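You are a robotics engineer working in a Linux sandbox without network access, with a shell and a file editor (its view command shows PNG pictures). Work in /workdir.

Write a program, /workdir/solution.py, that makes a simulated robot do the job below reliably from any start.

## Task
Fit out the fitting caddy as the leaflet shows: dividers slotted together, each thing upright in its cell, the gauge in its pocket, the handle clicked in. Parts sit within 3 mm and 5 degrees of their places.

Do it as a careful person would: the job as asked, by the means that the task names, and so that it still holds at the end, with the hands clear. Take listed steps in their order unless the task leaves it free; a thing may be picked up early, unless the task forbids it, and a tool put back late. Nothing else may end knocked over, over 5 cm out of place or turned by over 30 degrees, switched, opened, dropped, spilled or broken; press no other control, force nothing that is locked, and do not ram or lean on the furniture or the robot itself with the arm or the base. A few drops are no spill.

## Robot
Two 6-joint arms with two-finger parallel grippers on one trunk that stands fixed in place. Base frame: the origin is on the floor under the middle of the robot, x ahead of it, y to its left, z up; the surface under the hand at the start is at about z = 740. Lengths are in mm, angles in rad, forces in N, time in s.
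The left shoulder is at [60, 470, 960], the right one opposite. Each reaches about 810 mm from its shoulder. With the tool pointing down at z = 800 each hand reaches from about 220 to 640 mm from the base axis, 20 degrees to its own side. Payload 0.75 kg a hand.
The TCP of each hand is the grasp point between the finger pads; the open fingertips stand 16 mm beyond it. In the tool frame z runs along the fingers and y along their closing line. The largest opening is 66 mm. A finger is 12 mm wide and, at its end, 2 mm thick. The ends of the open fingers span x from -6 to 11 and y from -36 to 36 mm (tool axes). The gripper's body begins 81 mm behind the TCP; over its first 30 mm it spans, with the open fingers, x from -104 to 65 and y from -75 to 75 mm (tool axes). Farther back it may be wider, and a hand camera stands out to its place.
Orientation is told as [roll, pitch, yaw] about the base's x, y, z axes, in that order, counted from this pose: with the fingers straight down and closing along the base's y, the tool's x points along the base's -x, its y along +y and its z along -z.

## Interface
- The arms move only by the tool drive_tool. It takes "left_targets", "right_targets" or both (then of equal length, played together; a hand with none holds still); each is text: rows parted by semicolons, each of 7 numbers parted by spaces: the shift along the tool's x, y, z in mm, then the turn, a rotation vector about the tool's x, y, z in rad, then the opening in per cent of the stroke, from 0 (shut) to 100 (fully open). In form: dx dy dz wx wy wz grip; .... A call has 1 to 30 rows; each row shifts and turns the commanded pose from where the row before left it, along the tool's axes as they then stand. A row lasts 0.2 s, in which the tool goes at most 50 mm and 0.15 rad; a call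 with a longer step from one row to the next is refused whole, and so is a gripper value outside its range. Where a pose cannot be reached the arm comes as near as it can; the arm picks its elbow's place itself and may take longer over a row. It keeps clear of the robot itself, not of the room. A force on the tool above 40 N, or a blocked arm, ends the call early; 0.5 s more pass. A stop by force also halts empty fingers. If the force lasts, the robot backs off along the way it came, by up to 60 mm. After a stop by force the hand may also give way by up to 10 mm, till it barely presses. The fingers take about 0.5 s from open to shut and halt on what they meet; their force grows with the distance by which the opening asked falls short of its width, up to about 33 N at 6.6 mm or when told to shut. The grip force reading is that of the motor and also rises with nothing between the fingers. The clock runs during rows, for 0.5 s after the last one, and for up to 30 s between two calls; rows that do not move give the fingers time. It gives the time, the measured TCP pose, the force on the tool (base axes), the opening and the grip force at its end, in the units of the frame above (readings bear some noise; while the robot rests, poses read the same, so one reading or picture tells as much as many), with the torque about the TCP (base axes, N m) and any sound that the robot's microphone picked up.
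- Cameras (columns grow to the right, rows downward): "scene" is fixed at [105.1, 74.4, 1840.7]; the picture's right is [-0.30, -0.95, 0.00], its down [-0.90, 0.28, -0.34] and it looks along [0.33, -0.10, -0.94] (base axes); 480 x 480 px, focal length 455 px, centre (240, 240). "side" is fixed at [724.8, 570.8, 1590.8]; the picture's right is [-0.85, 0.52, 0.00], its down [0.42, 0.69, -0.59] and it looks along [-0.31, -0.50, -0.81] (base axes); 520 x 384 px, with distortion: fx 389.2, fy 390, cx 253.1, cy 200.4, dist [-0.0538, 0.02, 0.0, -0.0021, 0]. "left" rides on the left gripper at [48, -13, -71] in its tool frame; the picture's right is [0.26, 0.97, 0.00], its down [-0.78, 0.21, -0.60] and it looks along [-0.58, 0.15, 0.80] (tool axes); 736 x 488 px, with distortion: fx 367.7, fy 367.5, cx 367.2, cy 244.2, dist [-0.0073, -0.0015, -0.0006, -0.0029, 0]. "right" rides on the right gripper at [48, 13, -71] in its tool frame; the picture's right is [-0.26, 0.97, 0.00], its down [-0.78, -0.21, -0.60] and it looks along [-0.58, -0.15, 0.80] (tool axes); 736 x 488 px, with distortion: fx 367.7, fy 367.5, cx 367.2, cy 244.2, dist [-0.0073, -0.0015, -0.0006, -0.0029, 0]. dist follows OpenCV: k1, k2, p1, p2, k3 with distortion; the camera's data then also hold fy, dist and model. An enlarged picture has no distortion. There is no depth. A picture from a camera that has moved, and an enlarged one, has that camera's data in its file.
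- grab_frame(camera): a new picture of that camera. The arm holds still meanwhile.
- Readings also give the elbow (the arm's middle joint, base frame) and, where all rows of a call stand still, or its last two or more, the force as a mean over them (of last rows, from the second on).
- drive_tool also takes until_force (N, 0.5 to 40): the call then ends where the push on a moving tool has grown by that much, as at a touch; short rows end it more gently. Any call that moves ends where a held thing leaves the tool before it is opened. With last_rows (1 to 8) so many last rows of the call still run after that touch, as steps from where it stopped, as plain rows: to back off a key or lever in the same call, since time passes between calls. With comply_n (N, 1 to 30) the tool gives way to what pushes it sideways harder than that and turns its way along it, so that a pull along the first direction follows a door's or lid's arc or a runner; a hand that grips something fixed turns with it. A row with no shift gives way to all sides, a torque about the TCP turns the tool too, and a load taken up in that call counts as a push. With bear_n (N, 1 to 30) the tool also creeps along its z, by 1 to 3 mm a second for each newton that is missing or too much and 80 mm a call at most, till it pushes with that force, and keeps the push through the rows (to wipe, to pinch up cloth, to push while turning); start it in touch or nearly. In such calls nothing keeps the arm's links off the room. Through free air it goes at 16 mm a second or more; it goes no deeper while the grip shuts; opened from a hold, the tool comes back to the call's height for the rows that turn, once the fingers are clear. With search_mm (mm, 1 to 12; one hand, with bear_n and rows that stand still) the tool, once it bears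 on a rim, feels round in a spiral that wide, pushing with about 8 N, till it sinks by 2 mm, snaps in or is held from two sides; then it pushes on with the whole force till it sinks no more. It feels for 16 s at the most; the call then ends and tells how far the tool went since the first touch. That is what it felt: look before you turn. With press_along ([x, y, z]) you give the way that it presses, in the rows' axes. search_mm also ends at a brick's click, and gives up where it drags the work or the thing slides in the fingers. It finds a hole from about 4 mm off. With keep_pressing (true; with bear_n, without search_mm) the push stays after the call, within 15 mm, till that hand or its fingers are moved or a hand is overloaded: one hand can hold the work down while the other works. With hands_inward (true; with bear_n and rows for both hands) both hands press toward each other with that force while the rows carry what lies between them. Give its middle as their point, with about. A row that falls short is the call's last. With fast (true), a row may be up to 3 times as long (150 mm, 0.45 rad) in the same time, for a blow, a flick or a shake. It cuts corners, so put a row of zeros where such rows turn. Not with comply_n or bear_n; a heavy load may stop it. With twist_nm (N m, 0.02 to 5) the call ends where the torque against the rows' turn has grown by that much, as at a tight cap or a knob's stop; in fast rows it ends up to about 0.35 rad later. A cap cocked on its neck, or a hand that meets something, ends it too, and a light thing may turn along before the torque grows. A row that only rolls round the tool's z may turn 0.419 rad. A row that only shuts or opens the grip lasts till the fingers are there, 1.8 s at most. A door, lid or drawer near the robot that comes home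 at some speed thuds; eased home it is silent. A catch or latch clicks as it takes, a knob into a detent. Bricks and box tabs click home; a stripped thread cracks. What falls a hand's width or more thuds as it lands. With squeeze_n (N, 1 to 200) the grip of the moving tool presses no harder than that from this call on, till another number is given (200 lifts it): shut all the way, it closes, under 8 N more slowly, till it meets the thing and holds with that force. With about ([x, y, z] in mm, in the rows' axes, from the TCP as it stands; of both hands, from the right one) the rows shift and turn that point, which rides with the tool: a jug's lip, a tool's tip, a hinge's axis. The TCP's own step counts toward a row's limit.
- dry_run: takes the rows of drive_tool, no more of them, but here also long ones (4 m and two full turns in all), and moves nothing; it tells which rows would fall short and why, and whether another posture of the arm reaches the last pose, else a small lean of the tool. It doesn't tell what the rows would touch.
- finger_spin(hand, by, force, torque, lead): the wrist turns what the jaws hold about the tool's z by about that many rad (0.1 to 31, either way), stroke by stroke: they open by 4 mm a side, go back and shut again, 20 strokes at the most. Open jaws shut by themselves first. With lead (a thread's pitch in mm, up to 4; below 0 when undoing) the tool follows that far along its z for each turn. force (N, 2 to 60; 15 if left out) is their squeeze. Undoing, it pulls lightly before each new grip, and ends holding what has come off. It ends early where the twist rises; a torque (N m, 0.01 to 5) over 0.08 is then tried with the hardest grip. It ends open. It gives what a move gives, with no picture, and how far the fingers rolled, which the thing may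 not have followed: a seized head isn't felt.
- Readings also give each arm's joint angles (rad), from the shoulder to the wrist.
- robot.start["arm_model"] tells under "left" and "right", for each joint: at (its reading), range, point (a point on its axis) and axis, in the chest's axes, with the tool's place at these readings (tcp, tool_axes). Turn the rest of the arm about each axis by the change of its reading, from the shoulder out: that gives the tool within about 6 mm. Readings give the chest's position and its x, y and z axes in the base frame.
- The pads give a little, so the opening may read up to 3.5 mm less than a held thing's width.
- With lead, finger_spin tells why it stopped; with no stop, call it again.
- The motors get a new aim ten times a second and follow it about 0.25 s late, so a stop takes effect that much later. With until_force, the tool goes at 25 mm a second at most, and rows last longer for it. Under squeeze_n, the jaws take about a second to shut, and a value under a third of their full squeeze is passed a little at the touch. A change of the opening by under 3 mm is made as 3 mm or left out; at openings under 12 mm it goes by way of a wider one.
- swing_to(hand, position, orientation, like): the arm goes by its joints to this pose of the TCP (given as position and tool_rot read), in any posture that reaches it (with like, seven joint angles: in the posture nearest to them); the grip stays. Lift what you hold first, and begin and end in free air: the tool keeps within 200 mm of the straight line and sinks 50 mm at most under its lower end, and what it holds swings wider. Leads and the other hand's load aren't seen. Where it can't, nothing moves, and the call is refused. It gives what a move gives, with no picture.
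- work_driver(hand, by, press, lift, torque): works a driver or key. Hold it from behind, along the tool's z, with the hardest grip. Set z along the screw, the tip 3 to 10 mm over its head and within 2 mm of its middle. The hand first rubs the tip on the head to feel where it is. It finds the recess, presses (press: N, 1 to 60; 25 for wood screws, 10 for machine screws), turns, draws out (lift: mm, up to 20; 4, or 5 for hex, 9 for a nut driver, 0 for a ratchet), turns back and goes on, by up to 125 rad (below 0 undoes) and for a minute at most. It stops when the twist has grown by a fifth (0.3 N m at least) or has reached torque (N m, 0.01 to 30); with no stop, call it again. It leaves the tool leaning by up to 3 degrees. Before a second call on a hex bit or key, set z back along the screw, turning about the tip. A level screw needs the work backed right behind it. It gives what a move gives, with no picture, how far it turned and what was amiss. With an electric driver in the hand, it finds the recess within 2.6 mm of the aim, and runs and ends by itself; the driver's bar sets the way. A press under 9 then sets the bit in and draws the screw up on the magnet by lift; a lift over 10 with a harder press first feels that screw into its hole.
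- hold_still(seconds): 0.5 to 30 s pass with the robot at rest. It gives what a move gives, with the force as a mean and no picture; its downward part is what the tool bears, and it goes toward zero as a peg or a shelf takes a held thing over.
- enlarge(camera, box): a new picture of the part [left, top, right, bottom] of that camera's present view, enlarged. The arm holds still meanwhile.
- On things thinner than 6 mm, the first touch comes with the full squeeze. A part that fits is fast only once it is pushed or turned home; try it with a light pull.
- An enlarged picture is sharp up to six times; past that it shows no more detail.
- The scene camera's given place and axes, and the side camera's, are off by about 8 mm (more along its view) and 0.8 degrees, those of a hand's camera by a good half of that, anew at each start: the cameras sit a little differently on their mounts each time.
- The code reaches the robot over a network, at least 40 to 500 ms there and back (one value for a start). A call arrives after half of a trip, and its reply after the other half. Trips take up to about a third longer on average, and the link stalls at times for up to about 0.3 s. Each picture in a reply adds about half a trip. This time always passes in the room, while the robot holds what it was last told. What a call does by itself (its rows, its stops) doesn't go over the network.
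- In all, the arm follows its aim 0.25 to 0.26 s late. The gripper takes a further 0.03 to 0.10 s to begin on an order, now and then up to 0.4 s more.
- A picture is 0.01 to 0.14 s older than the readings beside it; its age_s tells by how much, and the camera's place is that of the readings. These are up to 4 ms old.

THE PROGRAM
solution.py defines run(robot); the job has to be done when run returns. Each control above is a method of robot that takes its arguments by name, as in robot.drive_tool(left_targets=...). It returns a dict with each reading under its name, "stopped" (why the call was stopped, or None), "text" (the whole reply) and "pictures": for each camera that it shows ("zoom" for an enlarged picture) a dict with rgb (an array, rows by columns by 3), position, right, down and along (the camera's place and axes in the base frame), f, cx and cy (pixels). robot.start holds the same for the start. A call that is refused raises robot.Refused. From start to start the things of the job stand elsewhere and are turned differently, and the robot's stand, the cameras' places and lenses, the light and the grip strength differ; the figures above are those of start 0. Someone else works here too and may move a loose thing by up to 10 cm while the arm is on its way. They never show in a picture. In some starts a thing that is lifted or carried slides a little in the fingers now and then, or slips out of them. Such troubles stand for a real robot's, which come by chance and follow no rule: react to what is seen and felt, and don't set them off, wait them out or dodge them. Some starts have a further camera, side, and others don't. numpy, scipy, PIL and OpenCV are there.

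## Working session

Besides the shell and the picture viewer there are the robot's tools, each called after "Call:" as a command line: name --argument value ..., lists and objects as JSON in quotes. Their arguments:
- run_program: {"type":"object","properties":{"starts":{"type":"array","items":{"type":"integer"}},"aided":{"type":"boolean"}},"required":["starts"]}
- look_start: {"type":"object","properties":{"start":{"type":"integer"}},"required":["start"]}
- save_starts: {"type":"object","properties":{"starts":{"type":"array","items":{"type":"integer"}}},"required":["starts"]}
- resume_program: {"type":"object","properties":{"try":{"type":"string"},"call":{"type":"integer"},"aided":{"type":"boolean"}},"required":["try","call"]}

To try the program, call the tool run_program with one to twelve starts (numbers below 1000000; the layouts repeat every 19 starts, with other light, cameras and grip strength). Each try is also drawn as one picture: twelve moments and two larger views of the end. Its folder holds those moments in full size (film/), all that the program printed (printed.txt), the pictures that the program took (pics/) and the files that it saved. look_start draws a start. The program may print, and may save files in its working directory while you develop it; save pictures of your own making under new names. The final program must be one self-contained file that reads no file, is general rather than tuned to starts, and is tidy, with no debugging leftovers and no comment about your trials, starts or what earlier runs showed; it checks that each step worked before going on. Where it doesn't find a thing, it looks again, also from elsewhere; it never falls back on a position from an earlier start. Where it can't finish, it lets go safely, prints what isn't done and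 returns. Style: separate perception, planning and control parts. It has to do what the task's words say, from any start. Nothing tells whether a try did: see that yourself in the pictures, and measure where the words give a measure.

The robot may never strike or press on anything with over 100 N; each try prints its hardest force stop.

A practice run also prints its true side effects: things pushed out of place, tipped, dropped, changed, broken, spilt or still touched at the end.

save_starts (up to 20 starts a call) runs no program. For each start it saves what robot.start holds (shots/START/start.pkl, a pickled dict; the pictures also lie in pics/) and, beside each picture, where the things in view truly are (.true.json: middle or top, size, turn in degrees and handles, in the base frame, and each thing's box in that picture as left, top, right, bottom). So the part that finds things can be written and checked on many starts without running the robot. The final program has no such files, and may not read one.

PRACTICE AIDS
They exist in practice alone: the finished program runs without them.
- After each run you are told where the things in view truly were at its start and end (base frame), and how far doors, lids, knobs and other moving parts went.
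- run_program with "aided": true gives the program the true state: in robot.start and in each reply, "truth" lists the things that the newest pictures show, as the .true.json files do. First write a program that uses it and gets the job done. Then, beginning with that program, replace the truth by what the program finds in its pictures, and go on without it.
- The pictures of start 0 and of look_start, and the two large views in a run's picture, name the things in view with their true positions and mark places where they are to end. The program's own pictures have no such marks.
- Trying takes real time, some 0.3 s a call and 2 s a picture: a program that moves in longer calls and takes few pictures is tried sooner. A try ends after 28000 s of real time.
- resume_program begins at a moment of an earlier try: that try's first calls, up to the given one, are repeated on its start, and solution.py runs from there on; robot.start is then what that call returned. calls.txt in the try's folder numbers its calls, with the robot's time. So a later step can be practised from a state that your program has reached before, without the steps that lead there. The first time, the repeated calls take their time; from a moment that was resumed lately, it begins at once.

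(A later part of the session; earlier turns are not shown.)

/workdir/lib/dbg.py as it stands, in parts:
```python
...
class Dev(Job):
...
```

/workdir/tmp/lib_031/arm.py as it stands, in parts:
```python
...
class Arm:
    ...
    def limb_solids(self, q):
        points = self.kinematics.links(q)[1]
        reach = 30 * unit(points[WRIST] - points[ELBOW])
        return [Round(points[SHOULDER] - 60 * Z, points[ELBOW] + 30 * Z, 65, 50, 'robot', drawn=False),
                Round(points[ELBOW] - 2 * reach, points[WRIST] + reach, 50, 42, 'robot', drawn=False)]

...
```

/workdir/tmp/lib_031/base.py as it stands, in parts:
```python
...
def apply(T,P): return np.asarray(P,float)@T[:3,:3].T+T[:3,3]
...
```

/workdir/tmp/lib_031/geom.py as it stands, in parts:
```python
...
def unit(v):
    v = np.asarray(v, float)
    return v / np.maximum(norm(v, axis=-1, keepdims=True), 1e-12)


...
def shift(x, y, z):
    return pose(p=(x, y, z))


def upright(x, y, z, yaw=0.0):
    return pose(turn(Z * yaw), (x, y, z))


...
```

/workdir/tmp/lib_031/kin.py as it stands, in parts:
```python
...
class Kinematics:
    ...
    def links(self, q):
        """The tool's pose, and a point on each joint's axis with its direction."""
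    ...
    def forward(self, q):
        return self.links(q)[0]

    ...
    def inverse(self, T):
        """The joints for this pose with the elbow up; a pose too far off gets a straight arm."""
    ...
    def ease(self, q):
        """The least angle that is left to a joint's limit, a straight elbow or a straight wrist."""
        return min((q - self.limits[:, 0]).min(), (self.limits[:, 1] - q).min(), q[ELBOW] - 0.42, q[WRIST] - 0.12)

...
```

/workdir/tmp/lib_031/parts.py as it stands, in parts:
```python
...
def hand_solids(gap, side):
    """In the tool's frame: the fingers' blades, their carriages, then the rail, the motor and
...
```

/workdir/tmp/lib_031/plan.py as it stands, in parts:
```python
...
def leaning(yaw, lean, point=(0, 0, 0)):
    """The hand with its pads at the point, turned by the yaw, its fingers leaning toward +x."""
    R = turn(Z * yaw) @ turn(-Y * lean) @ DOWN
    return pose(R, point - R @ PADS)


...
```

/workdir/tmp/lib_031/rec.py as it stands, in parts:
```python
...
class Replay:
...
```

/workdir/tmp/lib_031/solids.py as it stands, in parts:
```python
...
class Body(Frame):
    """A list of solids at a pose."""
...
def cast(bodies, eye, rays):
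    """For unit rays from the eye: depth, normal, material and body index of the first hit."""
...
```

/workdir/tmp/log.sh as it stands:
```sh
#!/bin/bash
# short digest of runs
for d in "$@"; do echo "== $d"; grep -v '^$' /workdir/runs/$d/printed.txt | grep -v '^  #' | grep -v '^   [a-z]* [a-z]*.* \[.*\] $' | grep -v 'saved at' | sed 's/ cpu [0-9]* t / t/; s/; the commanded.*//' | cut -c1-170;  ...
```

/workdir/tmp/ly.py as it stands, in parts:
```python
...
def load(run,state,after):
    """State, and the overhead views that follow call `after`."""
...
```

View /workdir/tmp/a.png

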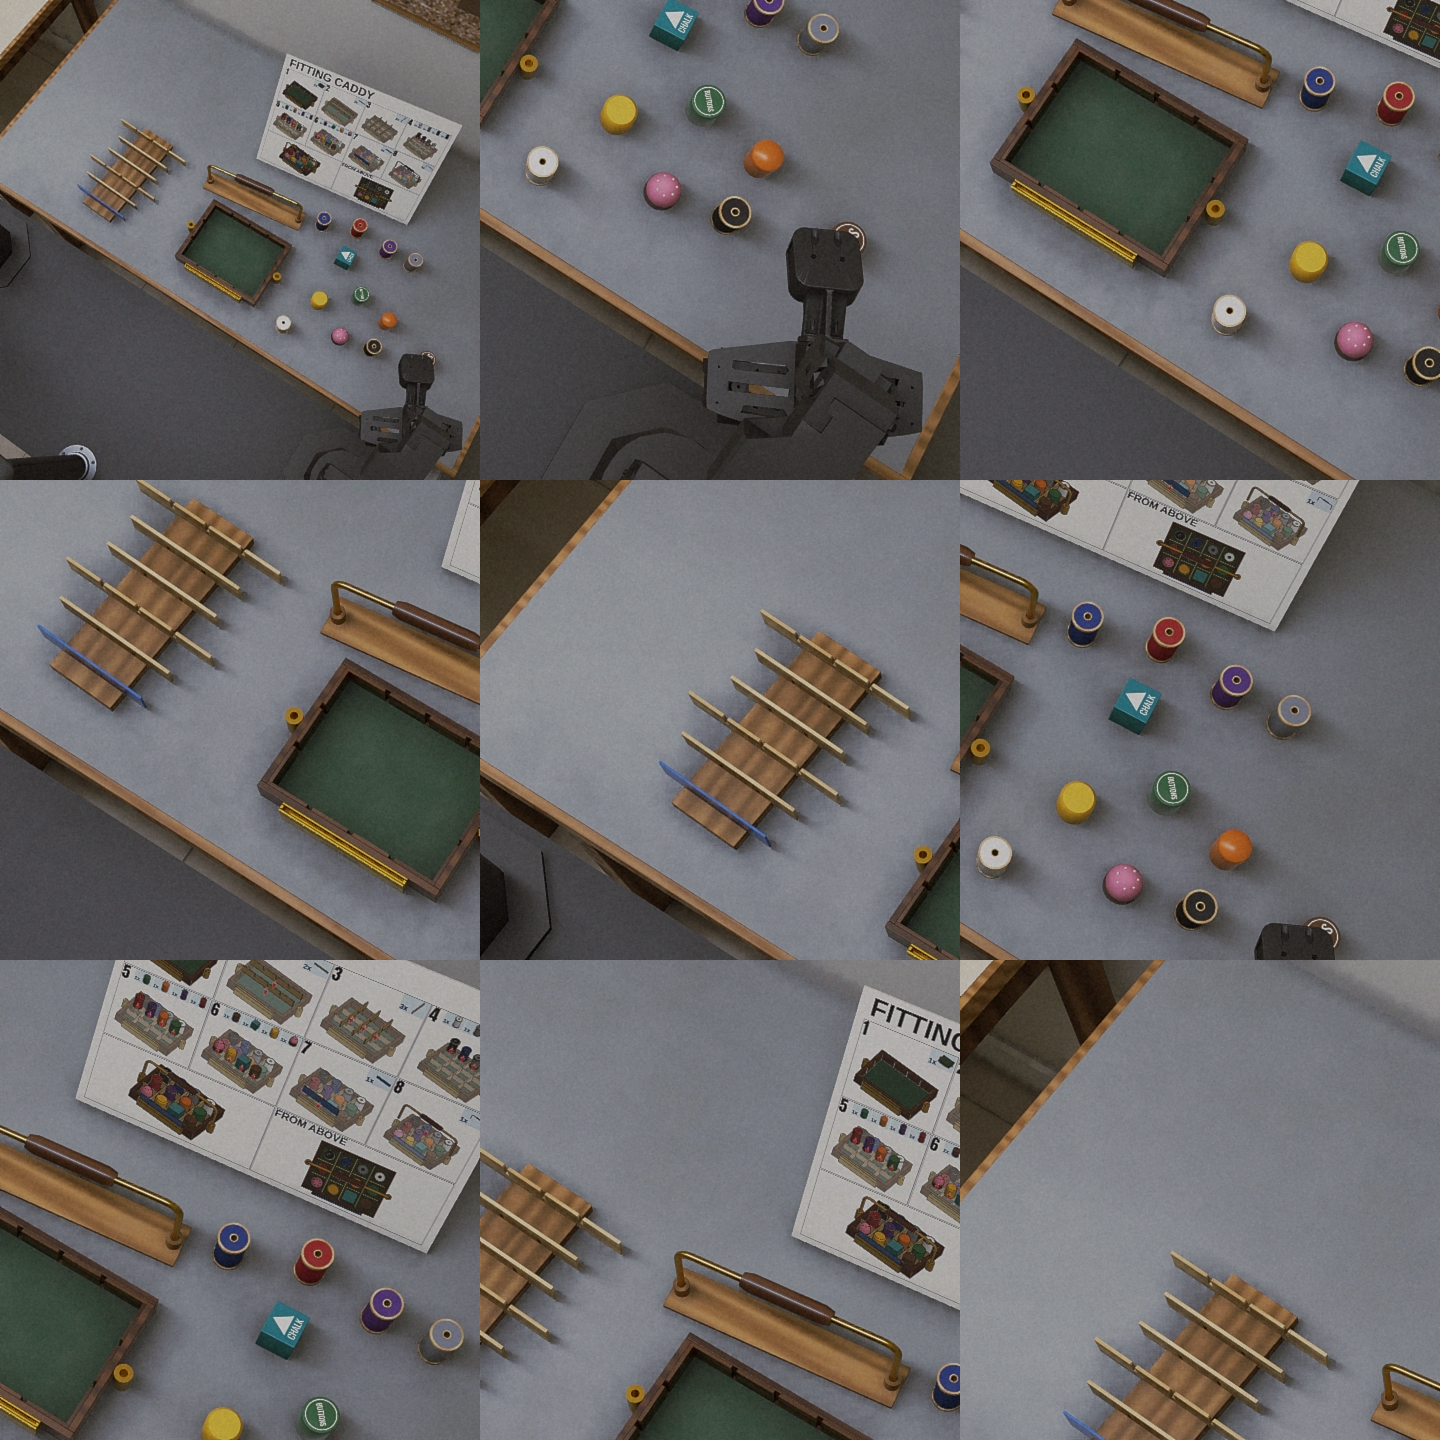

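```bash
cd /workdir; export OMP_NUM_THREADS=1; ls shots | tr '\n' ' '; cat lib/kin.py lib/arm.py; python - <<'E'
import glob,json,numpy as np
P={}
for f in glob.glob('runs/*/pics/000_scene.json')+glob.glob('shots/*/pics/000_scene.json'):
    j=json.load(open(f)); 
    s=f.split('/')[1].split('start')[-1]
    P[int(s)]=j.get('position') or j
for s in sorted(P): print(s,s%19,P[s],end=' | ')
E
```

```text
0 1 10 11 12 13 14 15 16 17 18 2 3 4 5 6 7 8 9 from find import *

# ======================================================================================
# Models of an arm: its kinematics, the lag of its soft joints, and where its hand truly is.
# ======================================================================================

JOINTS = [0, 1, 3, 4, 5, 6]             # the readings that belong to the six joints
WAIST, SHOULDER, ELBOW, FOREARM, WRIST, ROLL = range(6)


class Kinematics:
    """A waist, two links in an upright plane, and a wrist whose three axes meet."""

    UPPER, FORE, HAND = np.array([59.5, 0, 300]), 300.0, 199.7

    def __init__(self, model, chest):
        self.shoulder = np.add(model['point'][1], chest) * Z + np.multiply(model['point'][0], X + Y)
        self.sense = np.sign(model['axis'][0][2])
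        self.limits = np.array(model['range'])[JOINTS]

    def links(self, q):
        """The tool's pose, and a point on each joint's axis with its direction."""
        R, axes = np.eye(3), []
        for angle, axis in zip(q, (self.sense * Z, Y, Y, self.sense * Z, Y, self.sense * Z)):
            axes.append(R @ axis)
            R = R @ turn(axis * angle)
            if len(axes) == 2:
                elbow = self.shoulder + R @ self.UPPER
        wrist = elbow + self.FORE * self.sense * axes[FOREARM]
        points = [self.shoulder, self.shoulder, elbow, wrist, wrist, wrist]
        return pose(R, wrist + self.HAND * R[:, 2]), np.array(points), np.array(axes)

    def forward(self, q):
        return self.links(q)[0]

    def jacobian(self, q):
        T, points, axes = self.links(q)
        return np.vstack([np.cross(axes, T[:3, 3] - points).T, axes.T])

    def inverse(self, T):
        """The joints for this pose with the elbow up; a pose too far off gets a straight arm."""
        x, y, z = T[:3, 3] - self.HAND * T[:3, 2] - self.shoulder
        upper, kink = norm(self.UPPER), np.arctan2(self.UPPER[0], self.UPPER[2])
        bend = np.arccos(np.clip((x * x + y * y + z * z - upper ** 2 - self.FORE ** 2) / (2 * upper * self.FORE), -1, 1))
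        waist = np.arctan2(y, x)
        shoulder = np.arctan2(np.hypot(x, y), z) - np.arctan2(self.FORE * np.sin(bend), upper + self.FORE * np.cos(bend)) - kink
        M = turn(-Y * (shoulder + bend + kink)) @ turn(-Z * waist) @ T[:3, :3]
        return np.array([self.sense * waist, shoulder, bend + kink, self.sense * np.arctan2(M[1, 2], M[0, 2]),
                         np.arccos(np.clip(M[2, 2], -1, 1)), self.sense * np.arctan2(M[2, 1], -M[2, 0])])

    def ease(self, q):
        """The least angle that is left to a joint's limit, a straight elbow or a straight wrist."""
        return min((q - self.limits[:, 0]).min(), (self.limits[:, 1] - q).min(), q[ELBOW] - 0.42, q[WRIST] - 0.12)

    def levers(self, q):
        """For each joint, the levers (m) of the elbow, the wrist and the tool under gravity."""
        T, points, axes = self.links(q)
        weights = np.array([points[ELBOW], points[WRIST], T[:3, 3]])
        levers = np.einsum('jwk,jk->jw', np.cross(weights - points[:, None], -Z), axes) / 1000
        levers[ELBOW:, 0] = 0
        return levers


class Friction:
    """How far each joint rests from its command: gravity pulls it down, and friction holds it
    back by a band. What this leaves unexplained in the latest moves is kept as a bias."""

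    SAG = np.array([[0, 0, 0], [17.5, 20, 12.5], [0, 16.2, 10.8], [0, 0, 80], [0, 0, 45], [0, 0, 0]]) / 1000
    BAND = np.array([2.4, 3.0, 6.0, 3.0, 3.0, 3.2]) / 1000
    STIFFNESS = np.array([60, 230, 200, 15, 37, 15])        # N m per rad

    def __init__(self, kinematics):
        self.kinematics = kinematics
        self.bias = np.zeros(6)

    def sag_and_band(self, q):
        sag = (self.SAG * self.kinematics.levers(q)).sum(1)
        return sag + self.bias, self.BAND + 0.58 * abs(sag) * (np.arange(6) == SHOULDER)

    def command(self, q, push):
        """The command that brings the joints to q, where `push` is the way each moves (-1 to 1)."""
        sag, band = self.sag_and_band(q)
        return q - sag + push * band

    def learn(self, start, commands, reached):
        self.bias *= np.exp(-abs(reached - start))
        sag, band = self.sag_and_band(reached)
        q, moved = start, False
        for command in commands:
            moved = moved | (abs(command + sag - q) > band)
            q = np.clip(q, command + sag - band, command + sag + band)
        self.bias += 0.3 * moved * np.clip(reached - q, -0.008, 0.008)


class PoseError:
    """The twist from where the hand is read to where the cameras saw it: a Gaussian process
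    over the joint angles, with offsets of the joints and of the tool as its trend."""

    OFFSETS = np.array([0.4, 0.6, 0.6, 1.5, 1.5, 1.5]) * DEG
    FIXED, LOCAL, NOISE = (np.repeat([mm, deg * DEG], 3) for mm, deg in ((6, 1.5), (2.5, 0.7), (1.0, 0.3)))

    def __init__(self, kinematics):
        self.kinematics = kinematics
        self.samples = []

    def trend(self, q):
        axes = np.kron(np.eye(2), self.kinematics.forward(q)[:3, :3])
        return np.hstack([self.kinematics.jacobian(q) * self.OFFSETS, axes * self.FIXED, np.diag(self.FIXED)])

    def kernel(self, qs, trends, q, trend):
        near = np.exp(-0.5 * ((np.reshape(qs, (-1, 6)) - q) ** 2 @ [1, 1, 1, 0.4, 0.4, 0.2]) / 0.35 ** 2)
        return trends @ trend.T + np.kron(near[:, None], np.diag(self.LOCAL ** 2))

    def add(self, q, twist, doubt):
        """The newest sample is followed exactly, so that small moves after a look are true to it."""
        self.samples = [s for s in self.samples if norm(s[0] - q) > 0.1][-39:] + [(q, twist, doubt, self.trend(q))]
        self.qs, twists, doubts, trends = zip(*self.samples)
        self.trends = np.vstack(trends)
        K = np.hstack([self.kernel(self.qs, self.trends, q, trend) for q, trend in zip(self.qs, trends)])
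        for i, doubt in enumerate(doubts):
            K[6 * i:6 * i + 6, 6 * i:6 * i + 6] += (doubt + np.diag(self.NOISE ** 2)) * (0.003 if i == len(doubts) - 1 else 1)
        self.inverse = np.linalg.inv(K)
        self.weights = self.inverse @ np.concatenate(twists)

    def predict(self, q):
        """The twist at these joint angles, and its covariance."""
        trend = self.trend(q)
        prior = self.kernel([q], trend, q, trend) + np.diag((0.7 * self.NOISE) ** 2)
        if not self.samples:
            return np.zeros(6), prior
        k = self.kernel(self.qs, self.trends, q, trend)
        return k.T @ self.weights, prior - k.T @ self.inverse @ k
from kin import *

# ======================================================================================
# Control: moving an arm and its fingers.
# ======================================================================================

STROKE = 66.0


class Trouble(Exception):
    """A step did not go as planned."""


class Stopped(Trouble):
    """The robot ended a move early."""


class Hopeless(Trouble):
    """Trying again would not help."""


def above(T, height):
    """The hand's pose T drawn up as steeply as it can be without a move along the fingers' closing line."""
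    return shift(*height * unit(Z - T[2, 1] * T[:3, 1])) @ T


class Link:
    """The robot, with its latest readings, and whether it has heard a catch take."""

    def __init__(self, robot):
        self.robot, self.reading = robot, robot.start
        self.clicked = False

    def move(self, control, **arguments):
        try:
            self.reading = getattr(self.robot, control)(**arguments)
        except self.robot.Refused as refusal:
            raise Trouble(f'the robot refused a move: {refusal}') from refusal
        self.clicked |= any(sound in str(self.reading.get('heard')) for sound in ('snap', 'click'))
        return self.reading['stopped'] or ('a pose was out of reach' if 'out of reach' in self.reading['text'] else None)

    def picture(self, camera, box=None):
        if box is None:
            return self.robot.grab_frame(camera=camera)['pictures'][camera]
        return self.robot.enlarge(camera=camera, box=box)['pictures']['zoom']


class Arm:
    """`read` is the tool's pose by the motors, `aim` its commanded pose, and `hand` stands where
    it is believed to be. Goals are given as joint angles."""

    def __init__(self, link, name):
        self.link, self.name, self.side = link, name, 1 if name == 'left' else -1
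        self.kinematics = Kinematics(link.reading['arm_model'][name], link.reading['chest position'])
        self.friction, self.error = Friction(self.kinematics), PoseError(self.kinematics)
        self.hand = Body(f'{name} hand', hand_solids(STROKE, self.side))
        self.limbs = Body(f'{name} arm', self.hand.solids)
        self.refresh()
        self.camera = Frame(camera_pose(link.reading['pictures'][name]), self.hand)
        self.aim, self.aim_known = self.read, False
        self.opening, self.squeeze = STROKE, 200
        self.held = None

    def refresh(self):
        reading = self.link.reading
        R = Rotation.from_euler('xyz', reading[f'{self.name}_tool_rot']).as_matrix() @ DOWN
        self.read = pose(R, reading[f'{self.name}_position'])
        self.q = self.kinematics.inverse(self.read)
        self.overturned = reading[f'{self.name}_joint angles'][JOINTS[WRIST]] < 0       # the wrist is bent backward
        self.gap, self.force = reading[f'{self.name}_finger_gap'], np.array(reading[f'{self.name}_ft_force'])
        twist, self.doubt = self.error.predict(self.q)
        self.hand.T = nudged(self.read, twist)
        self.hand.set_solids(hand_solids(round(2 * self.gap) / 2, self.side))
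        self.limbs.set_solids(self.limb_solids(self.q))

    def limb_solids(self, q):
        points = self.kinematics.links(q)[1]
        reach = 30 * unit(points[WRIST] - points[ELBOW])
        return [Round(points[SHOULDER] - 60 * Z, points[ELBOW] + 30 * Z, 65, 50, 'robot', drawn=False),
                Round(points[ELBOW] - 2 * reach, points[WRIST] + reach, 50, 42, 'robot', drawn=False)]

    def sighted(self, doubt):
        """Learn from where a picture has just put the hand."""
        self.error.add(self.q, twist_between(self.read, self.hand.T), doubt)
        self.doubt = self.error.predict(self.q)[1]

    def hand_at(self, q):
        return nudged(self.kinematics.forward(q), self.error.predict(q)[0])

    def joints_for(self, T):
        """The joint readings at which the hand truly is at T."""
        q = self.kinematics.inverse(T)
        for _ in range(3):
            q = self.kinematics.inverse(nudged(T, -self.error.predict(q)[0]))
        return q

    def swing(self, q):
        """Go by the joints, in free air; this also makes the commanded pose known."""
        command = self.friction.command(q, 0)
        aim = self.kinematics.forward(command)
        angles = Rotation.from_matrix(aim[:3, :3] @ DOWN).as_euler('xyz')
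        stopped = self.link.move('swing_to', hand=self.name, position=aim[:3, 3].tolist(),
                                 orientation=angles.tolist(), like=np.insert(command, 2, 0).tolist())
        self.aim_known = True
        self.arrive(aim, stopped)

    def arrive(self, aim, stopped):
        overturned = self.overturned
        self.refresh()
        if self.overturned and not overturned:
            stopped = stopped or 'its wrist has turned over'
        self.aim = self.read if stopped else aim
        if stopped:
            self.aim_known = False
            raise Stopped(f'the {self.name} arm was stopped: {stopped}')
        if self.held and not self.grips(self.held):
            raise Trouble(f'the {self.held.name} has left the fingers')

    def grips(self, part):
        """Whether the shut fingers stand as far apart as the part is wide."""
        width = part.breadth(inv(part.T) @ self.hand.T)
        return max(width - 6.5, 0.4 * width) < self.gap < width + 2.5

    def drive(self, commands, free=False):
        """Send joint commands as rows, one to a row; `free` if the hand will touch nothing."""
        aims, last, start = [], self.aim, self.q
        for command in commands:
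            twist = twist_between(last, self.kinematics.forward(command))
            count = int(max(norm(twist[:3]) / 48, norm(twist[3:]) / 0.145)) + 1
            aims += [nudged(last, twist * (k + 1) / count) for k in range(count)]
            last = aims[-1]
        for first in range(0, len(aims), 30):
            aim, rows = self.aim, []
            for target in aims[first:first + 30]:
                # Rows are read to 0.1 mm; the next row makes up for what is rounded off.
                step = inv(aim) @ target
                way, spin = step[:3, 3].round(1), rotvec(step[:3, :3]).round(4)
                aim = aim @ pose(turn(spin), way)
                rows.append(' '.join(f'{value:.4f}' for value in (*way, *spin, 100 * self.opening / STROKE)))
            self.arrive(aim, self.link.move('drive_tool', **{f'{self.name}_targets': '; '.join(rows)}, squeeze_n=self.squeeze))
        if free and self.aim_known:
            self.friction.learn(start, commands, self.q)

    def follow(self, path, free):
        """Go through joint angles. The commands lead by what friction will take, and take that up
        before the move begins, so that the joints start together."""
        path, anchor = np.array(path), self.q
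        band = self.friction.sag_and_band(anchor)[1]
        push = np.clip((self.kinematics.inverse(self.aim) - self.friction.command(anchor, 0)) / band, -1, 1)
        ahead = path[min(2, len(path) - 1)] - anchor
        push = np.where(abs(ahead) > 0.003, np.sign(ahead), push)
        commands = [self.friction.command(anchor, push)]
        for q in path:
            moved = abs(q - anchor) > 0.0015
            push, anchor = np.where(moved, np.sign(q - anchor), push), np.where(moved, q, anchor)
            commands.append(self.friction.command(anchor, push))
        self.drive(commands, free)

    def run(self, legs):
        """Travel the legs of a route, which ends in free air."""
        for leg in legs:
            self.follow(leg[1:], True)
        if not self.aim_known:
            self.swing(legs[-1][-1] if legs else self.q)

    def trace(self, poses, free=False):
        """Take the hand through poses nearby, one to a row; tell how far it stays above the last."""
        start, end = self.q, self.joints_for(poses[-1])
        if norm(poses[-1][:3, 3] - self.hand.p) > 160 or self.kinematics.ease(end) < -0.15:
            raise Trouble(f'the {self.name} hand cannot go straight there')
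        line = np.array([self.kinematics.inverse(T) for T in [self.hand.T, *poses]])
        self.follow((line + np.linspace(start - line[0], end - line[-1], len(line)))[1:], free)
        return self.hand.p[2] - poses[-1][2, 3]

    def glide(self, T, step=6.0, free=True):
        return self.trace(between(self.hand.T, T, step), free)

    def lower(self, T, free=True, stride=14.0):
        """Go down to T by stages, and stop where the hand is held up; tell whether it got there."""
        start, twist = self.hand.T, twist_between(self.hand.T, T)
        count = int(norm(twist[:3]) / stride) + 1
        return all(self.glide(nudged(start, twist * (k + 1) / count), 4.0, free) < 6 for k in range(count))

    def rise(self, height):
        self.glide(shift(0, 0, height) @ self.hand.T if self.held else above(self.hand.T, height), 5.0)

    def settle(self, goal, points, tolerance, tries=5):
        """Rock the joints that stick off the goal, ever less, until the points (in the tool's frame)
        miss their places by less than the tolerance; heights count little."""
        T, J = self.kinematics.forward(goal), self.kinematics.jacobian(goal)
        effects = np.array([J[:3] - cross_matrix(T[:3, :3] @ p) @ J[3:] for p in points]) * [[1], [1], [0.3]]
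        fading = np.linspace(1, 0, 13) * (-1) ** np.arange(13)
        for _ in range(tries):
            miss = goal - self.q
            if norm(effects @ miss, axis=1).max() < tolerance:
                break
            each = norm(effects, axis=1).max(0) * abs(miss)
            rocked = each > min(0.6 * tolerance, 0.7 * each.max())
            centre = self.friction.command(np.where(rocked, goal, self.q), 0)
            swing = rocked * np.sign(miss) * (self.friction.sag_and_band(goal)[1] * 1.3 + 0.003)
            self.drive([centre + share * swing for share in fading], True)
        return norm(effects @ (goal - self.q), axis=1).max()

    def press(self, q, force):
        """Bear on what the fingers touch at the joint angles q: each joint gives its share of the force."""
        torques = self.kinematics.jacobian(q)[:3].T @ force / 1000
        self.drive([self.friction.command(q, np.clip(torques, -1, 1)) + torques / self.friction.STIFFNESS] * 3)

    def set_opening(self, gap, squeeze=None):
        self.opening, self.squeeze = float(np.clip(gap, 0, STROKE)), squeeze or self.squeeze
        self.drive([self.kinematics.inverse(self.aim)] * 3)
0 0 [105.1, 74.4, 1840.7] | 1 1 [285.9, 284.7, 1832.8] | 2 2 [77.8, -20.4, 2192.0] | 3 3 [263.1, -30.0, 1916.2] | 4 4 [547.4, 343.9, 1881.1] | 5 5 [119.9, -114.8, 2238.6] | 6 6 [598.2, 270.2, 1828.7] | 7 7 [104.3, -340.2, 2138.3] | 8 8 [548.5, -175.9, 1899.9] | 9 9 [242.3, -308.7, 1831.2] | 10 10 [594.5, -11.9, 1885.0] | 11 11 [469.8, 57.9, 1892.5] | 12 12 [249.2, -133.5, 1881.4] | 13 13 [298.6, -68.4, 1866.1] | 14 14 [232.6, -144.4, 1907.9] | 15 15 [152.8, 162.1, 1906.6] | 16 16 [393.8, 182.5, 1875.5] | 17 17 [716.8, 34.4, 1879.1] | 18 18 [598.2, -31.4, 1857.6] | 19 0 [521.7, 54.3, 1881.2] | 20 1 [265.0, 144.1, 1866.5] | 21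 2 [236.2, -62.3, 1869.0] | 22 3 [-22.0, -89.5, 2203.6] | 23 4 [98.3, 324.2, 1849.9] | 24 5 [282.2, -221.4, 1904.4] | 25 6 [627.1, -28.8, 1862.6] | 26 7 [110.2, 175.3, 2191.4] | 27 8 [259.1, 127.6, 1855.6] | 28 9 [546.8, -33.2, 1887.4] | 29 10 [282.4, 31.3, 1887.3] | 30 11 [-60.3, -28.1, 2185.2] | 31 12 [720.0, -37.0, 1877.7] | 32 13 [298.1, -162.2, 1858.3] | 33 14 [87.3, -445.3, 2177.8] | 34 15 [208.5, 90.0, 1921.9] | 35 16 [763.2, -101.6, 1813.5] | 36 17 [48.6, 130.3, 1855.1] | 37 18 [519.7, -146.8, 1858.9] | 38 0 [695.6, -170.1, 1840.4] | 39 1 [120.2, 198.4, 1816.4] | 40 2 [590.0, 59.0, 1878.4] | 41 3 [279.7, 2.0, 1918.6] | 42 4 [128.0, 266.8, 1871.8] | 43 5 [108.4, -277.6, 2220.8] | 44 6 [92.3, -184.8, 2173.7] | 45 7 [63.6, 124.7, 1811.2] | 46 8 [110.3, 231.5, 2163.7] | 47 9 [111.5, -421.5, 2144.4] | 48 10 [101.5, -146.6, 2200.3] | 49 11 [182.8, 233.3, 1862.6] | 50 12 [702.3, -274.9, 1843.0] | 51 13 [299.6, 207.9, 1833.7] | 52 14 [210.1, 50.7, 1905.3] | 53 15 [209.1, 364.7, 1880.0] | 54 16 [672.0, -151.4, 2197.8] | 55 17 [227.9, -353.6, 1847.7] | 56 18 [564.0, -58.2, 1863.4] | 57 0 [26.5, -277.8, 2171.1] | 58 1 [236.4, -17.6, 1876.9] | 59 2 [93.1, 68.4, 1826.1] | 60 3 [262.9, 33.8, 1915.2] | 61 4 [700.1, -138.0, 2222.3] | 62 5 [125.3, 102.0, 1859.9] | 63 6 [658.1, 239.9, 1824.4] | 64 7 [54.2, 83.2, 2182.2] | 65 8 [503.5, -82.7, 1904.4] | 66 9 [203.5, -176.5, 1866.2] | 
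```

```bash
cd /workdir; export OMP_NUM_THREADS=1; cat > tmp/park.py <<'E'
import sys;sys.path[:0]=['/workdir/lib']
from dbg import *
import glob,json
os.makedirs('/tmp/w',exist_ok=True);os.chdir('/tmp/w')
J=Dev(rec.Replay('/workdir/runs/032_start57/rec.pkl'))
P={}
for f in glob.glob('/workdir/runs/*/pics/000_scene.json')+glob.glob('/workdir/shots/*/pics/000_scene.json'):
    P[int(f.split('/')[3].split('start')[-1])]=np.array(json.load(open(f))['position'])
grid=np.array(list(itertools.product(range(230,700,15),range(-630,631,15),[770.])))
for name,T in [('now',lambda s:leaning(-0.5*s,0,(170,475*s,1120)))]+[('w%.1f'%w,(lambda s,w=w:shift(60,470*s,0)@upright(0,0,0,w*s)@shift(-60,-470*s,0)@leaning(-0.5*s,0,(170,475*s,1120)))) for w in (0.6,1.0,1.4,1.8)]+[('r%.1f'%w,(lambda s,w=w:leaning(w*s,0,(170,475*s,1120)))) for w in (0.5,1.5)]:
    bodies=[]
    for a in J.arms:
        q=a.kinematics.inverse(T(a.side));bodies+=[Body('h',hand_solids(66,a.side),a.kinematics.forward(q)),Body('l',a.limb_solids(q))]
    hid=[np.isfinite(cast(bodies,p,unit(grid-p))[0]) for p in P.values()]
    n=np.array([h.sum() for h in hid]);allh=np.any(hid,0)
    pts=np.vstack([apply(bodies[2].T,s.points) for s in bodies[2].solids])
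    print(name,q.round(2),'ease %.2f'%a.kinematics.ease(q),'starts',(n>0).sum(),'max cm2',n.max()*2.25,'xmax',grid[allh,0].max() if allh.any() else None,'hand box',pts.min(0).round(),pts.max(0).round(),'elbow',a.kinematics.links(q)[1][2].round())
ys=[]
for f in glob.glob('/workdir/runs/0[23]*/state_15.pkl'):
    st=pickle.load(open(f,'rb'));ys+=[st['parts'][t.name][0][:2,3] for t in J.kit.things if t.name in st['known']]
ys=np.array(ys);print(len(ys),np.percentile(ys,[0,1,5,50,95,99,100],axis=0))
E
python tmp/park.py; sed -n 1,100p lib/parts.py
```

```text
now [-0.03 -0.77  1.96  0.    1.95 -0.53] ease 0.25 starts 35 max cm2 267.75 xmax 425.0 hand box [ 104. -555. 1113.] [ 280. -393. 1354.] elbow [-105. -465. 1217.]
w0.6 [-0.63 -0.77  1.96  0.    1.95 -0.53] ease 0.25 starts 9 max cm2 121.5 xmax 350.0 hand box [  87. -614. 1113.] [ 258. -459. 1354.] elbow [ -74. -373. 1217.]
w1.0 [-1.03 -0.77  1.96  0.    1.95 -0.53] ease 0.25 starts 2 max cm2 6.75 xmax 245.0 hand box [  53. -647. 1113.] [ 225. -485. 1354.] elbow [ -25. -328. 1217.]
w1.4 [-1.43 -0.77  1.96  0.    1.95 -0.53] ease 0.25 starts 0 max cm2 0.0 xmax None hand box [  -4. -683. 1113.] [ 166. -509. 1354.] elbow [  37. -306. 1217.]
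w1.8 [-1.83 -0.77  1.96  0.    1.95 -0.53] ease 0.25 starts 4 max cm2 119.25 xmax 260.0 hand box [ -50. -688. 1113.] [ 111. -510. 1354.] elbow [ 102. -310. 1217.]
r0.5 [-0.06 -0.77  1.96  0.    1.95  0.44] ease 0.25 starts 30 max cm2 216.0 xmax 410.0 hand box [ 107. -557. 1113.] [ 280. -395. 1354.] elbow [-105. -460. 1217.]
r1.5 [-0.08 -0.78  1.96  0.    1.96  1.42] ease 0.24 starts 27 max cm2 173.25 xmax 365.0 hand box [  93. -584. 1113.] [ 247. -412. 1354.] elbow [-107. -457. 1216.]
477 [[ 247.41 -610.74]
 [ 264.95 -558.3 ]
 [ 293.85 -467.97]
 [ 465.21 -265.33]
 [ 632.54  -93.24]
 [ 670.36  -76.65]
 [ 867.12   38.63]]
from solids import *

# ======================================================================================
# The kit: colours and shapes of its parts, and where the leaflet puts them.
# Each part's frame lies in the middle of its foot, with x along its length.
# ======================================================================================

COLOURS = dict(table=(140, 150, 165), robot=(45, 45, 48), finger=(48, 48, 52), walnut=(100, 76, 63),
               felt=(62, 95, 80), brass=(150, 120, 42), hole=(55, 36, 12), maple=(201, 184, 148),
               oak=(158, 122, 82), gauge=(76, 125, 198), beige=(197, 178, 147), black=(55, 54, 55),
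               blue=(60, 80, 158), grey=(146, 153, 174), white=(210, 216, 212), red=(174, 60, 66),
               purple=(102, 72, 155), orange=(214, 124, 50), green=(72, 122, 88), pink=(223, 148, 186),
               yellow=(230, 201, 70), teal=(58, 143, 163), brown=(114, 90, 74), print=(150, 160, 155))

FLOOR, RIM = 6.0, 35.4                  # heights of the caddy's floor and walls
POCKET, SEAT = 22.0, 11.7               # heights of the floors of the pocket and of the sockets
LONG_SLOTS, SHORT_SLOTS = (-26, 26), (-52, 0, 52)
SOCKET = 124.0                          # half the span of the handle's legs
BAR = 99.0                              # from the ends of the legs to the bar's axis


def comb(half_length, ys, low, high, cuts):
    """Corners of the teeth that remain of a strip along x between notches with chamfered mouths."""
    neck = high - np.copysign(2.7, high - low)
    teeth = []
    for a, b in zip((None, *cuts), (*cuts, None)):
        outline = []
        for cut, side in ((a, 1), (b, -1)):
            if cut is None:
                outline += [(-side * half_length, low), (-side * half_length, high)]
            else:
                outline += [(cut + side * 2.55, low), (cut + side * 2.55, neck), (cut + side * 3.6, high)]
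        teeth.append(np.array([(x, y, z) for x, z in outline for y in ys]))
    return teeth


def divider_solids(half_length, cuts, back, notch, mouth):
    return [box((-half_length, half_length), (-2, 2), (back, notch), 'maple')] + [
        Block(tooth, 'maple') for tooth in comb(half_length, (-2, 2), notch, mouth, cuts)]


def caddy_solids():
    solids = [box((-106, 106), (-80, 80), (0, FLOOR), 'felt', drawn=False)]
    cheek = [(2, POCKET), (2, 32.3), (3, 34.9), (5.1, 34.9), (5.1, POCKET)]
    for s in (-1, 1):
        solids += [box((-114, 114), (s * 80, s * 88), (0, RIM), 'walnut'),
                   box((s * 106, s * 114), (-80, 80), (0, RIM), 'walnut'),
                   box((s * 76.7, s * 79.2), (-95.1, -91.1), (POCKET, 35), 'brass'),
                   prism([(s * y - 93.1, z) for y, z in cheek], 0, (-79.2, 79.2), 'brass'),
                   *lathe([(9.95, 0), (9.95, 35.7)], 'brass', s * SOCKET), disc(4.3, 35.72, 'hole', s * SOCKET)]
        solids += [Block(t, 'walnut') for t in comb(106, (s * 76, s * 80), FLOOR, RIM, SHORT_SLOTS)]
        solids += [Block(t[:, [1, 0, 2]], 'walnut') for t in comb(76, (s * 102.1, s * 106), FLOOR, RIM, LONG_SLOTS)]
    return solids + [box((-79.2, 79.2), (-98.2, -88), (0, POCKET), 'brass')]


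def handle_solids():
    solids = [Round((-40, 0, BAR), (40, 0, BAR), 10.2, 10.2, 'walnut', rims=())]
    bend = [(SOCKET - 17.5 + 17.5 * np.cos(a), BAR - 17.5 + 17.5 * np.sin(a)) for a in np.linspace(0, np.pi / 2, 4)]
    path = [(SOCKET, 0), *bend, (49.7, BAR)]
    for s in (-1, 1):
        solids += [Round((s * a[0], 0, a[1]), (s * b[0], 0, b[1]), 3.67, 3.67, 'brass', rims=() if a[1] else (0,))
                   for a, b in zip(path, path[1:])]
        solids.append(Round((s * 40, 0, BAR), (s * 49.7, 0, BAR), 10.2, 7.7, 'walnut', rims=(1,)))
    return solids


def reel_solids(colour):
    return (lathe([(17, 0), (17, 4.2)], 'beige') + lathe([(15.5, 4.2), (15.5, 50.8)], colour)
            + lathe([(17, 50.8), (17, 55)], 'beige')
            + [disc(14.8, 55.02, colour), disc(4.6, 55.04, 'beige'), disc(3.2, 55.06, 'hole')])


def printing(radius, height):
    """The patch of a lid that bears lettering, and so has no one colour."""
    return Round((0, 0, height), (0, 0, height + 0.1), radius, radius, 'print', drawn=False)


def pot_solids(colour, lid_radius, height):
    return (lathe([(18, 0), (18, height - 9)], colour) + lathe([(lid_radius, height - 9), (lid_radius, height)], colour)
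            + [disc(16.2, height + 0.02, 'white'), disc(15, height + 0.04, colour), printing(8, height)])


@functools.lru_cache(maxsize=None)
def hand_solids(gap, side):
    """In the tool's frame: the fingers' blades, their carriages, then the rail, the motor and
    the two camera mounts. `side` is 1 for the left hand and -1 for the right."""
    blade = [(-1.1, 0, 15.9), (8.8, 0, 15.9), (-1.1, 1.4, 15.9), (8.8, 1.4, 15.9),
             (-22, 5.5, -45), (20.4, 6.7, -45), (-14, 27.6, -45), (21.2, 27.6, -45)]
    carriage = [(-22, 5.5, -45), (25, 6, -45), (-14, 28, -45), (25, 28, -45), (30, 7, -54), (30, 34, -54),
                (-34, 7, -81), (34, 7, -81), (-30, 42, -81), (34, 42, -81)]
    solids = [Block([(x, s * (y + gap / 2), z) for x, y, z in corners], material, drawn=False)
              for corners, material in ((blade, 'finger'), (carriage, 'robot')) for s in (-1, 1)]
    for solid in solids[:2]:
        solid.edges = solid.points[[[0, 1], [0, 4], [1, 5], [3, 7]]]
    housing = [((-20, 28), (-75, 75), (-103, -81)), ((-34, 38), (-36, 36), (-225, -100)),
               ((-104, -25), (-32, 32), (-138, -103)), ((30, 65), (-13 * side - 12, -13 * side + 12), (-100, -79))]
    return solids + [box(*spans, 'robot', drawn=False) for spans in housing]


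class Part(Body):
```

```bash
cd /workdir; cat solution.py; cat lib/drop.py; bash tmp/log.sh 032_start2 | tail -50
```

```text
import sys;sys.path.insert(0,'/workdir/lib')
from drop import *
def run(robot):
    scenario(robot,{0:[('long divider 1',30,12,(400,178,0)),('long divider 2',),('short divider 1',30,12,(380,540,60)),('gauge',30,12,(400,180,0))],
      7:[('long divider 1',),('long divider 2',),('short divider 1',30,12,(300,400,110)),('short divider 2',50,25,None),('short divider 3',50,-25,None)],
      2:[('handle',25,10,(430,565,0)),('gauge',50,25,None),('long divider 2',50,25,None)]})
"""Development only: lets parts fall on purpose, to practise the recovery."""
from dbg import *
class Drop(Dev):
    LIMIT=2700;TRIES=6
    drops={}
    def take(s,arm,part,grip):
        if part.name not in s.drops: return super().take(arm,part,grip)
        h,roll,to=s.drops.pop(part.name)
        super().take(arm,part,grip)
        T=upright(*to[:2],TABLE+h,to[2]*DEG) if to else shift(0,0,h-HOVER)@part.T
        T=T@pose(turn(X*roll*DEG))
        T=s.planner.nearest_twin(arm,part,T) if to else T
        s.travel(arm,arm.joints_for(T@inv(part.local))) if to else arm.glide(T@inv(part.local))
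        print('DROP',part.name,part.p.round(),'c',s.robot.n);arm.set_opening(part.width+8)
        raise Trouble('dropped')
def scenario(robot,plan,path=None):
    n=int(os.getcwd().split('start')[-1])
    if n not in plan: return main(robot)
    def todo(J):
        if not path: J.once(J.survey);print('missing',[p.name for p in J.eyes.missing()])
        by={p.name:p for p in J.kit.steps}
        for name,*d in plan[n]:
            if d: J.drops[name]=d
            try: J.fit([by[name]])
            except (rec.End,Hopeless) as e:
                print('FAILED',name,e)
                if 'watchdog' in str(e) or any(a.held for a in J.arms): return
    main(robot,path,todo,Drop)
REVIEW c233
gauge left HANDOVER cost 3.2 lean 1 [50. -7. 16.] t377
Trying again: the fingers did not shut on the gauge.
REVIEW c256
FAILED gauge too many tries
Trying again: no hand can take the long divider 2 where it seems to be.
REVIEW c268
   found long divider 2 rack [550. 343. 746.] x [-0.07 -1.    0.  ] z [ 0.15 -0.01  0.99] tilt 9 moved ?
Trying again: no hand can take the long divider 2 where it seems to be.
REVIEW c278
   found long divider 2 rack [550. 343. 746.] x [-0.07 -1.    0.  ] z [ 0.15 -0.01  0.99] tilt 9 moved ?
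Trying again: no hand can take the long divider 2 where it seems to be.
REVIEW c288
Traceback (most recent call last):
  File "/workdir/lib/dbg.py", line 100, in main
    try: todo(J) if todo else J.assemble() if path else J.work()
         ~~~~^^^
  File "/workdir/lib/drop.py", line 24, in todo
    try: J.fit([by[name]])
         ~~~~~^^^^^^^^^^^^
  File "/workdir/lib/job.py", line 420, in fit
    self.insist(lambda: self.advance(part), lambda: self.in_place(part))
    ~~~~~~~~~~~^^^^^^^^^^^^^^^^^^^^^^^^^^^^^^^^^^^^^^^^^^^^^^^^^^^^^^^^^
  File "/workdir/lib/dbg.py", line 58, in insist
    n=s.robot.n;r=super().insist(*a)
                  ~~~~~~~~~~~~~~^^^^
  File "/workdir/lib/job.py", line 285, in insist
    self.recover()
    ~~~~~~~~~~~~^^
  File "/workdir/lib/job.py", line 354, in recover
    self.review()
    ~~~~~~~~~~~^^
  File "/workdir/lib/dbg.py", line 49, in review
    old={b:b.T for b in s.eyes.known};print('REVIEW c%d'%s.robot.n);super().review()
                                                                    ~~~~~~~~~~~~~~^^
  File "/workdir/lib/job.py", line 321, in review
    self.eyes.find(self.eyes.missing(), views)
    ~~~~~~~~~~~~~~^^^^^^^^^^^^^^^^^^^^^^^^^^^^
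  File "/workdir/lib/eyes.py", line 91, in find
    for _ in self.guesses(bodies, views):
             ~~~~~~~~~~~~^^^^^^^^^^^^^^^
  File "/workdir/lib/eyes.py", line 79, in guesses
    lay(root, ground, views[0].p)
    ~~~^^^^^^^^^^^^^^^^^^^^^^^^^^
  File "/workdir/lib/find.py", line 130, in lay
    slope_x, slope_y, rise = np.clip(-balance.eqlin.marginals, [-0.6, -0.6, -60], [0.6, 0.6, 60])
                                     ^^^^^^^^^^^^^^^^^^^^^^^^
TypeError: bad operand type for unary -: 'NoneType'
{'swing_to': (2, 3), 'grab_frame': (54, 64), 'enlarge': (113, 81), 'drive_tool': (128, 306)}
UNDONE ['long divider 1', 'long divider 2', 'short divider 1', 'short divider 2', 'short divider 3', 'black reel', 'blue reel', 'grey reel', 'white reel', 'red reel', 'pu
```

```bash
cd /workdir; bash tmp/log.sh 032_start0 032_start7
```

```text
== 032_start0
missing []
long divider 1 left direct cost 1.1 lean 0 [-15.   0.  20.] t5
DROP long divider 1 [400. 178. 769.] c 28
Trying again: the long divider 1 has left the fingers.
REVIEW c30
   found long divider 1 None [399. 174. 742.] x [1.   0.04 0.  ] z [ 0.04 -1.    0.  ] tilt 90 moved ?
long divider 1 left HANDOVER cost 3.9 lean 0 [80. -7. 14.] t56
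MEETING long divider 1 left cost 1.5 [310.   0. 935.] yaw 120 pads [-15.   0.  20.] z [ 0.  0. -1.] 0s
long divider 2 left direct cost 1.6 lean 12 [-15.   0.  20.] t175
short divider 1 left direct cost 0.8 lean 0 [ 0.  0. 20.] t253
DROP short divider 1 [377. 540. 770.] c 153
Trying again: the short divider 1 has left the fingers.
REVIEW c155
   found short divider 1 None [383. 540. 742.] x [0.57 0.82 0.  ] z [ 0.82 -0.57  0.  ] tilt 90 moved ?
short divider 1 left HANDOVER cost 3.2 lean 0 [-54.  -7.  14.] t302
MEETING short divider 1 left cost 3.7 [310.   0. 935.] yaw -90 pads [48. -0. 20.] z [-0.21  0.   -0.98] 0s
Trying again: the left arm was stopped: a pose was out of reach.
REVIEW c178
MEETING short divider 1 left cost 3.7 [310.   0. 935.] yaw -90 pads [48. -0. 20.] z [-0.21  0.   -0.98] 0s
Trying again: the left arm was stopped: a pose was out of reach.
REVIEW c188
MEETING short divider 1 left cost 3.7 [310.   0. 935.] yaw -90 pads [48. -0. 20.] z [-0.21  0.   -0.98] 0s
Trying again: the left arm was stopped: a pose was out of reach.
REVIEW c198
MEETING short divider 1 left cost 3.7 [310.   0. 935.] yaw -90 pads [48. -0. 20.] z [-0.21  0.   -0.98] 0s
Trying again: the left arm was stopped: a pose was out of reach.
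REVIEW c208
FAILED short divider 1 too many tries
{'swing_to': (3, 4), 'grab_frame': (38, 49), 'enlarge': (74, 68), 'drive_tool': (104, 315)}
UNDONE ['short divider 1', 'short divider 2', 'short divider 3', 'black reel', 'blue reel', 'grey reel', 'white reel', 'red reel', 'purple reel', 'needle case', 'button p
== 032_start7
missing []
long divider 1 left direct cost 1.1 lean 0 [15.  0. 20.] t5
long divider 2 left direct cost 1.2 lean 0 [-15.   0.  20.] t92
short divider 1 left direct cost 0.8 lean 0 [ 0.  0. 20.] t157
DROP short divider 1 [300. 400. 772.] c 104
Trying again: the short divider 1 has left the fingers.
REVIEW c106
   found short divider 1 None [307. 399. 742.] x [-0.42  0.91  0.  ] z [0.91 0.42 0.  ] tilt 90 moved ?
short divider 1 left HANDOVER cost 3.2 lean 0 [54. -7. 14.] t206
   STOP 127 stopped in row 1 (left hand): the force on the tool passed its limit at 43 N (the readings are from after the 
Trying again: the left arm was stopped: stopped in row 1 (left hand): the force on the tool passed its limit at 43 N (the readings are from after the stop)
REVIEW c129
short divider 1 left HANDOVER cost 3.2 lean 0 [54. -7. 14.] t236
   STOP 151 stopped in row 1 (left hand): the force on the tool passed its limit at 46 N (the readings are from after the 
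Trying again: the left arm was stopped: stopped in row 1 (left hand): the force on the tool passed its limit at 46 N (the readings are from after the stop)
REVIEW c153
short divider 1 left HANDOVER cost 3.3 lean 0 [54. -7. 14.] t264
   STOP 175 stopped in row 1 (left hand): the force on the tool passed its limit at 43 N (the readings are from after the 
Trying again: the left arm was stopped: stopped in row 1 (left hand): the force on the tool passed its limit at 43 N (the readings are from after the stop)
REVIEW c177
short divider 1 left HANDOVER cost 3.2 lean -12 [-54.  -8.  14.] t292
   STOP 197 stopped in row 1 (left hand): the force on the tool passed its limit at 51 N (the readings are from after the 
Trying again: the left arm was stopped: stopped in row 1 (left hand): the force on the tool passed its limit at 51 N (the readings are from after the stop)
REVIEW c199
short divider 1 left HANDOVER cost 3.1 lean 0 [54. -7. 14.] t317
   STOP 221 stopped in row 1 (left hand): the force on the tool passed its limit at 41 N (the readings are from after the 
Trying again: the left arm was stopped: stopped in row 1 (left hand): the force on the tool passed its limit at 41 N (the readings are from after the stop)
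REVIEW c223
FAILED short divider 1 too many tries
short divider 2 left direct cost 0.8 lean 0 [ 0.  0. 20.] t349
DROP short divider 2 [537. 420. 795.] c 246
Trying again: the short divider 2 has left the fingers.
REVIEW c248
   found short divider 2 None [534. 414. 756.] x [-0.69 -0.72  0.  ] z [-0.72  0.69  0.  ] tilt 90 moved ?
short divider 2 left HANDOVER cost 2.4 lean 0 [-70.  -7.  14.] t384
MEETING short divider 2 left cost 20.0 [380.   0. 935.] yaw -60 pads [70.  0. 20.] z [-0.36  0.   -0.93] 0s
MEETING short divider 2 right cost 2.5 [310. -90. 935.] yaw -60 pads [-48.   0.  20.] z [ 0.21  0.   -0.98] 2s
short divider 3 left direct cost 0.8 lean 0 [ 0.  0. 20.] t511
DROP short divider 3 [586. 404. 795.] c 335
Trying again: the short divider 3 has left the fingers.
REVIEW c337
   found rack None [529. 419. 740.] x [-0.27 -0.96  0.  ] z [0. 0. 1.] tilt 0 moved 5
   found short divider 3 None [589. 411. 756.] x [ 0.42  0.91 -0.  ] z [ 0.91 -0.42  0.  ] tilt 90 moved ?
short divider 3 left HANDOVER cost 2.0 lean 0 [-54.  -7.  14.] t551
MEETING short divider 3 left cost 20.6 [310.  90. 935.] yaw -60 pads [70.  0. 20.] z [-0.36  0.   -0.93] 0s
MEETING short divider 3 right cost 2.5 [310. -90. 935.] yaw -60 pads [-48.   0.  20.] z [ 0.21  0.   -0.98] 1s
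{'swing_to': (7, 6), 'grab_frame': (80, 93), 'enlarge': (109, 97), 'drive_tool': (226, 608)}
UNDONE ['short divider 1', 'black reel', 'blue reel', 'grey reel', 'white reel', 'red reel', 'purple reel', 'needle case', 'button pot', 'pincushion', 'yellow pot', 'chal
```

```bash
cd /workdir; export OMP_NUM_THREADS=1; cat tmp/oor2.py; cd tmp; python oor2.py runs/032_start7 116 130 2>&1 | cut -c1-420; python oor2.py runs/032_start0 172 180 2>&1 | cut -c1-620
```

```text
import sys;sys.path.insert(0,'/workdir/lib')
from dbg import *
d=sys.argv[1];a,b=int(sys.argv[2]),int(sys.argv[3])
it=rec.records(d+'/rec.pkl');st=next(it)[2]
for i,(n,k,r) in enumerate(it):
    if a<=i+1<=b and not isinstance(r,str) and 'right_position' in r:
        print(i+1,n,len(str(k).split(';')),r['right_position'],r['right_joint angles'],r['right_finger_gap'],r['stopped'],'|',r['text'][r['text'].index('chest axes')+80:][:400].replace('\n',' / ') if 'chest axes' in r['text'] else '')
        if i+1==73: print(list(r.keys()))
Traceback (most recent call last):
  File "/workdir/tmp/oor2.py", line 4, in <module>
    it=rec.records(d+'/rec.pkl');st=next(it)[2]
                                    ~~~~^^^^
  File "/workdir/lib/rec.py", line 24, in records
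    f=open(path,'rb')
FileNotFoundError: [Errno 2] No such file or directory: 'runs/032_start7/rec.pkl'
Traceback (most recent call last):
  File "/workdir/tmp/oor2.py", line 4, in <module>
    it=rec.records(d+'/rec.pkl');st=next(it)[2]
                                    ~~~~^^^^
  File "/workdir/lib/rec.py", line 24, in records
    f=open(path,'rb')
FileNotFoundError: [Errno 2] No such file or directory: 'runs/032_start0/rec.pkl'
```

```bash
cd /workdir; bash tmp/log.sh 032_start2 | head -50
```

```text
== 032_start2
missing []
handle left direct cost 3.8 lean 36 [ 3.  4. 92.] t5
DROP handle [430. 566. 765.] c 30
Trying again: the handle has left the fingers.
REVIEW c32
   missing handle
SEEK handle
REVIEW c42
   missing handle
handle left HANDOVER cost 6.7 lean 4 [-30.   1.  99.] t98
MEETING handle left cost 3.4 [310.  90. 856.] yaw -90 pads [27. -0. 91.] z [-0.36  0.   -0.93] 1s
   press -6.0 force [  8.8 -11.1  13.7] moved [-0.2 -0.  -0.4  0.1  0.  -0.1] gap 11.1 None
   press -11.0 force [-7.2  7.7 15.5] moved [-0.6  0.3 -1.3  0.1  0.  -0.1] gap 11.1 snap
   press 0.0 force [-8.2  9.3 -3.3] moved [-1.   0.3 -0.7  0.2  0.1 -0.1] gap 10.9 None
gauge left direct cost 1.1 lean 0 [ 0.  0. 24.] t220
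DROP gauge [344. 358. 797.] c 139
Trying again: the gauge has left the fingers.
REVIEW c141
   found gauge None [352. 354. 755.] x [0.05 1.   0.01] z [ 1.   -0.05 -0.  ] tilt 90 moved ?
gauge left HANDOVER cost 3.4 lean 0 [50. -7. 16.] t248
Trying again: the fingers did not shut on the gauge.
REVIEW c163
gauge left HANDOVER cost 3.1 lean 0 [50. -7. 16.] t282
Trying again: the fingers did not shut on the gauge.
REVIEW c186
gauge left HANDOVER cost 3.0 lean 0 [50. -7. 16.] t313
Trying again: the fingers did not shut on the gauge.
REVIEW c209
gauge left HANDOVER cost 3.0 lean 1 [50. -7. 16.] t343
Trying again: the fingers did not shut on the gauge.
REVIEW c233
gauge left HANDOVER cost 3.2 lean 1 [50. -7. 16.] t377
Trying again: the fingers did not shut on the gauge.
REVIEW c256
FAILED gauge too many tries
Trying again: no hand can take the long divider 2 where it seems to be.
REVIEW c268
   found long divider 2 rack [550. 343. 746.] x [-0.07 -1.    0.  ] z [ 0.15 -0.01  0.99] tilt 9 moved ?
Trying again: no hand can take the long divider 2 where it seems to be.
REVIEW c278
   found long divider 2 rack [550. 343. 746.] x [-0.07 -1.    0.  ] z [ 0.15 -0.01  0.99] tilt 9 moved ?
Trying again: no hand can take the long divider 2 where it seems to be.
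REVIEW c288
Traceback (most recent call last):
  File "/workdir/lib/dbg.py", line 100, in main
    try: todo(J) if todo else J.assemble() if path else J.work()
         ~~~~^^^
  File "/workdir/lib/drop.py", line 24, in todo
    try: J.fit([by[name]])
```

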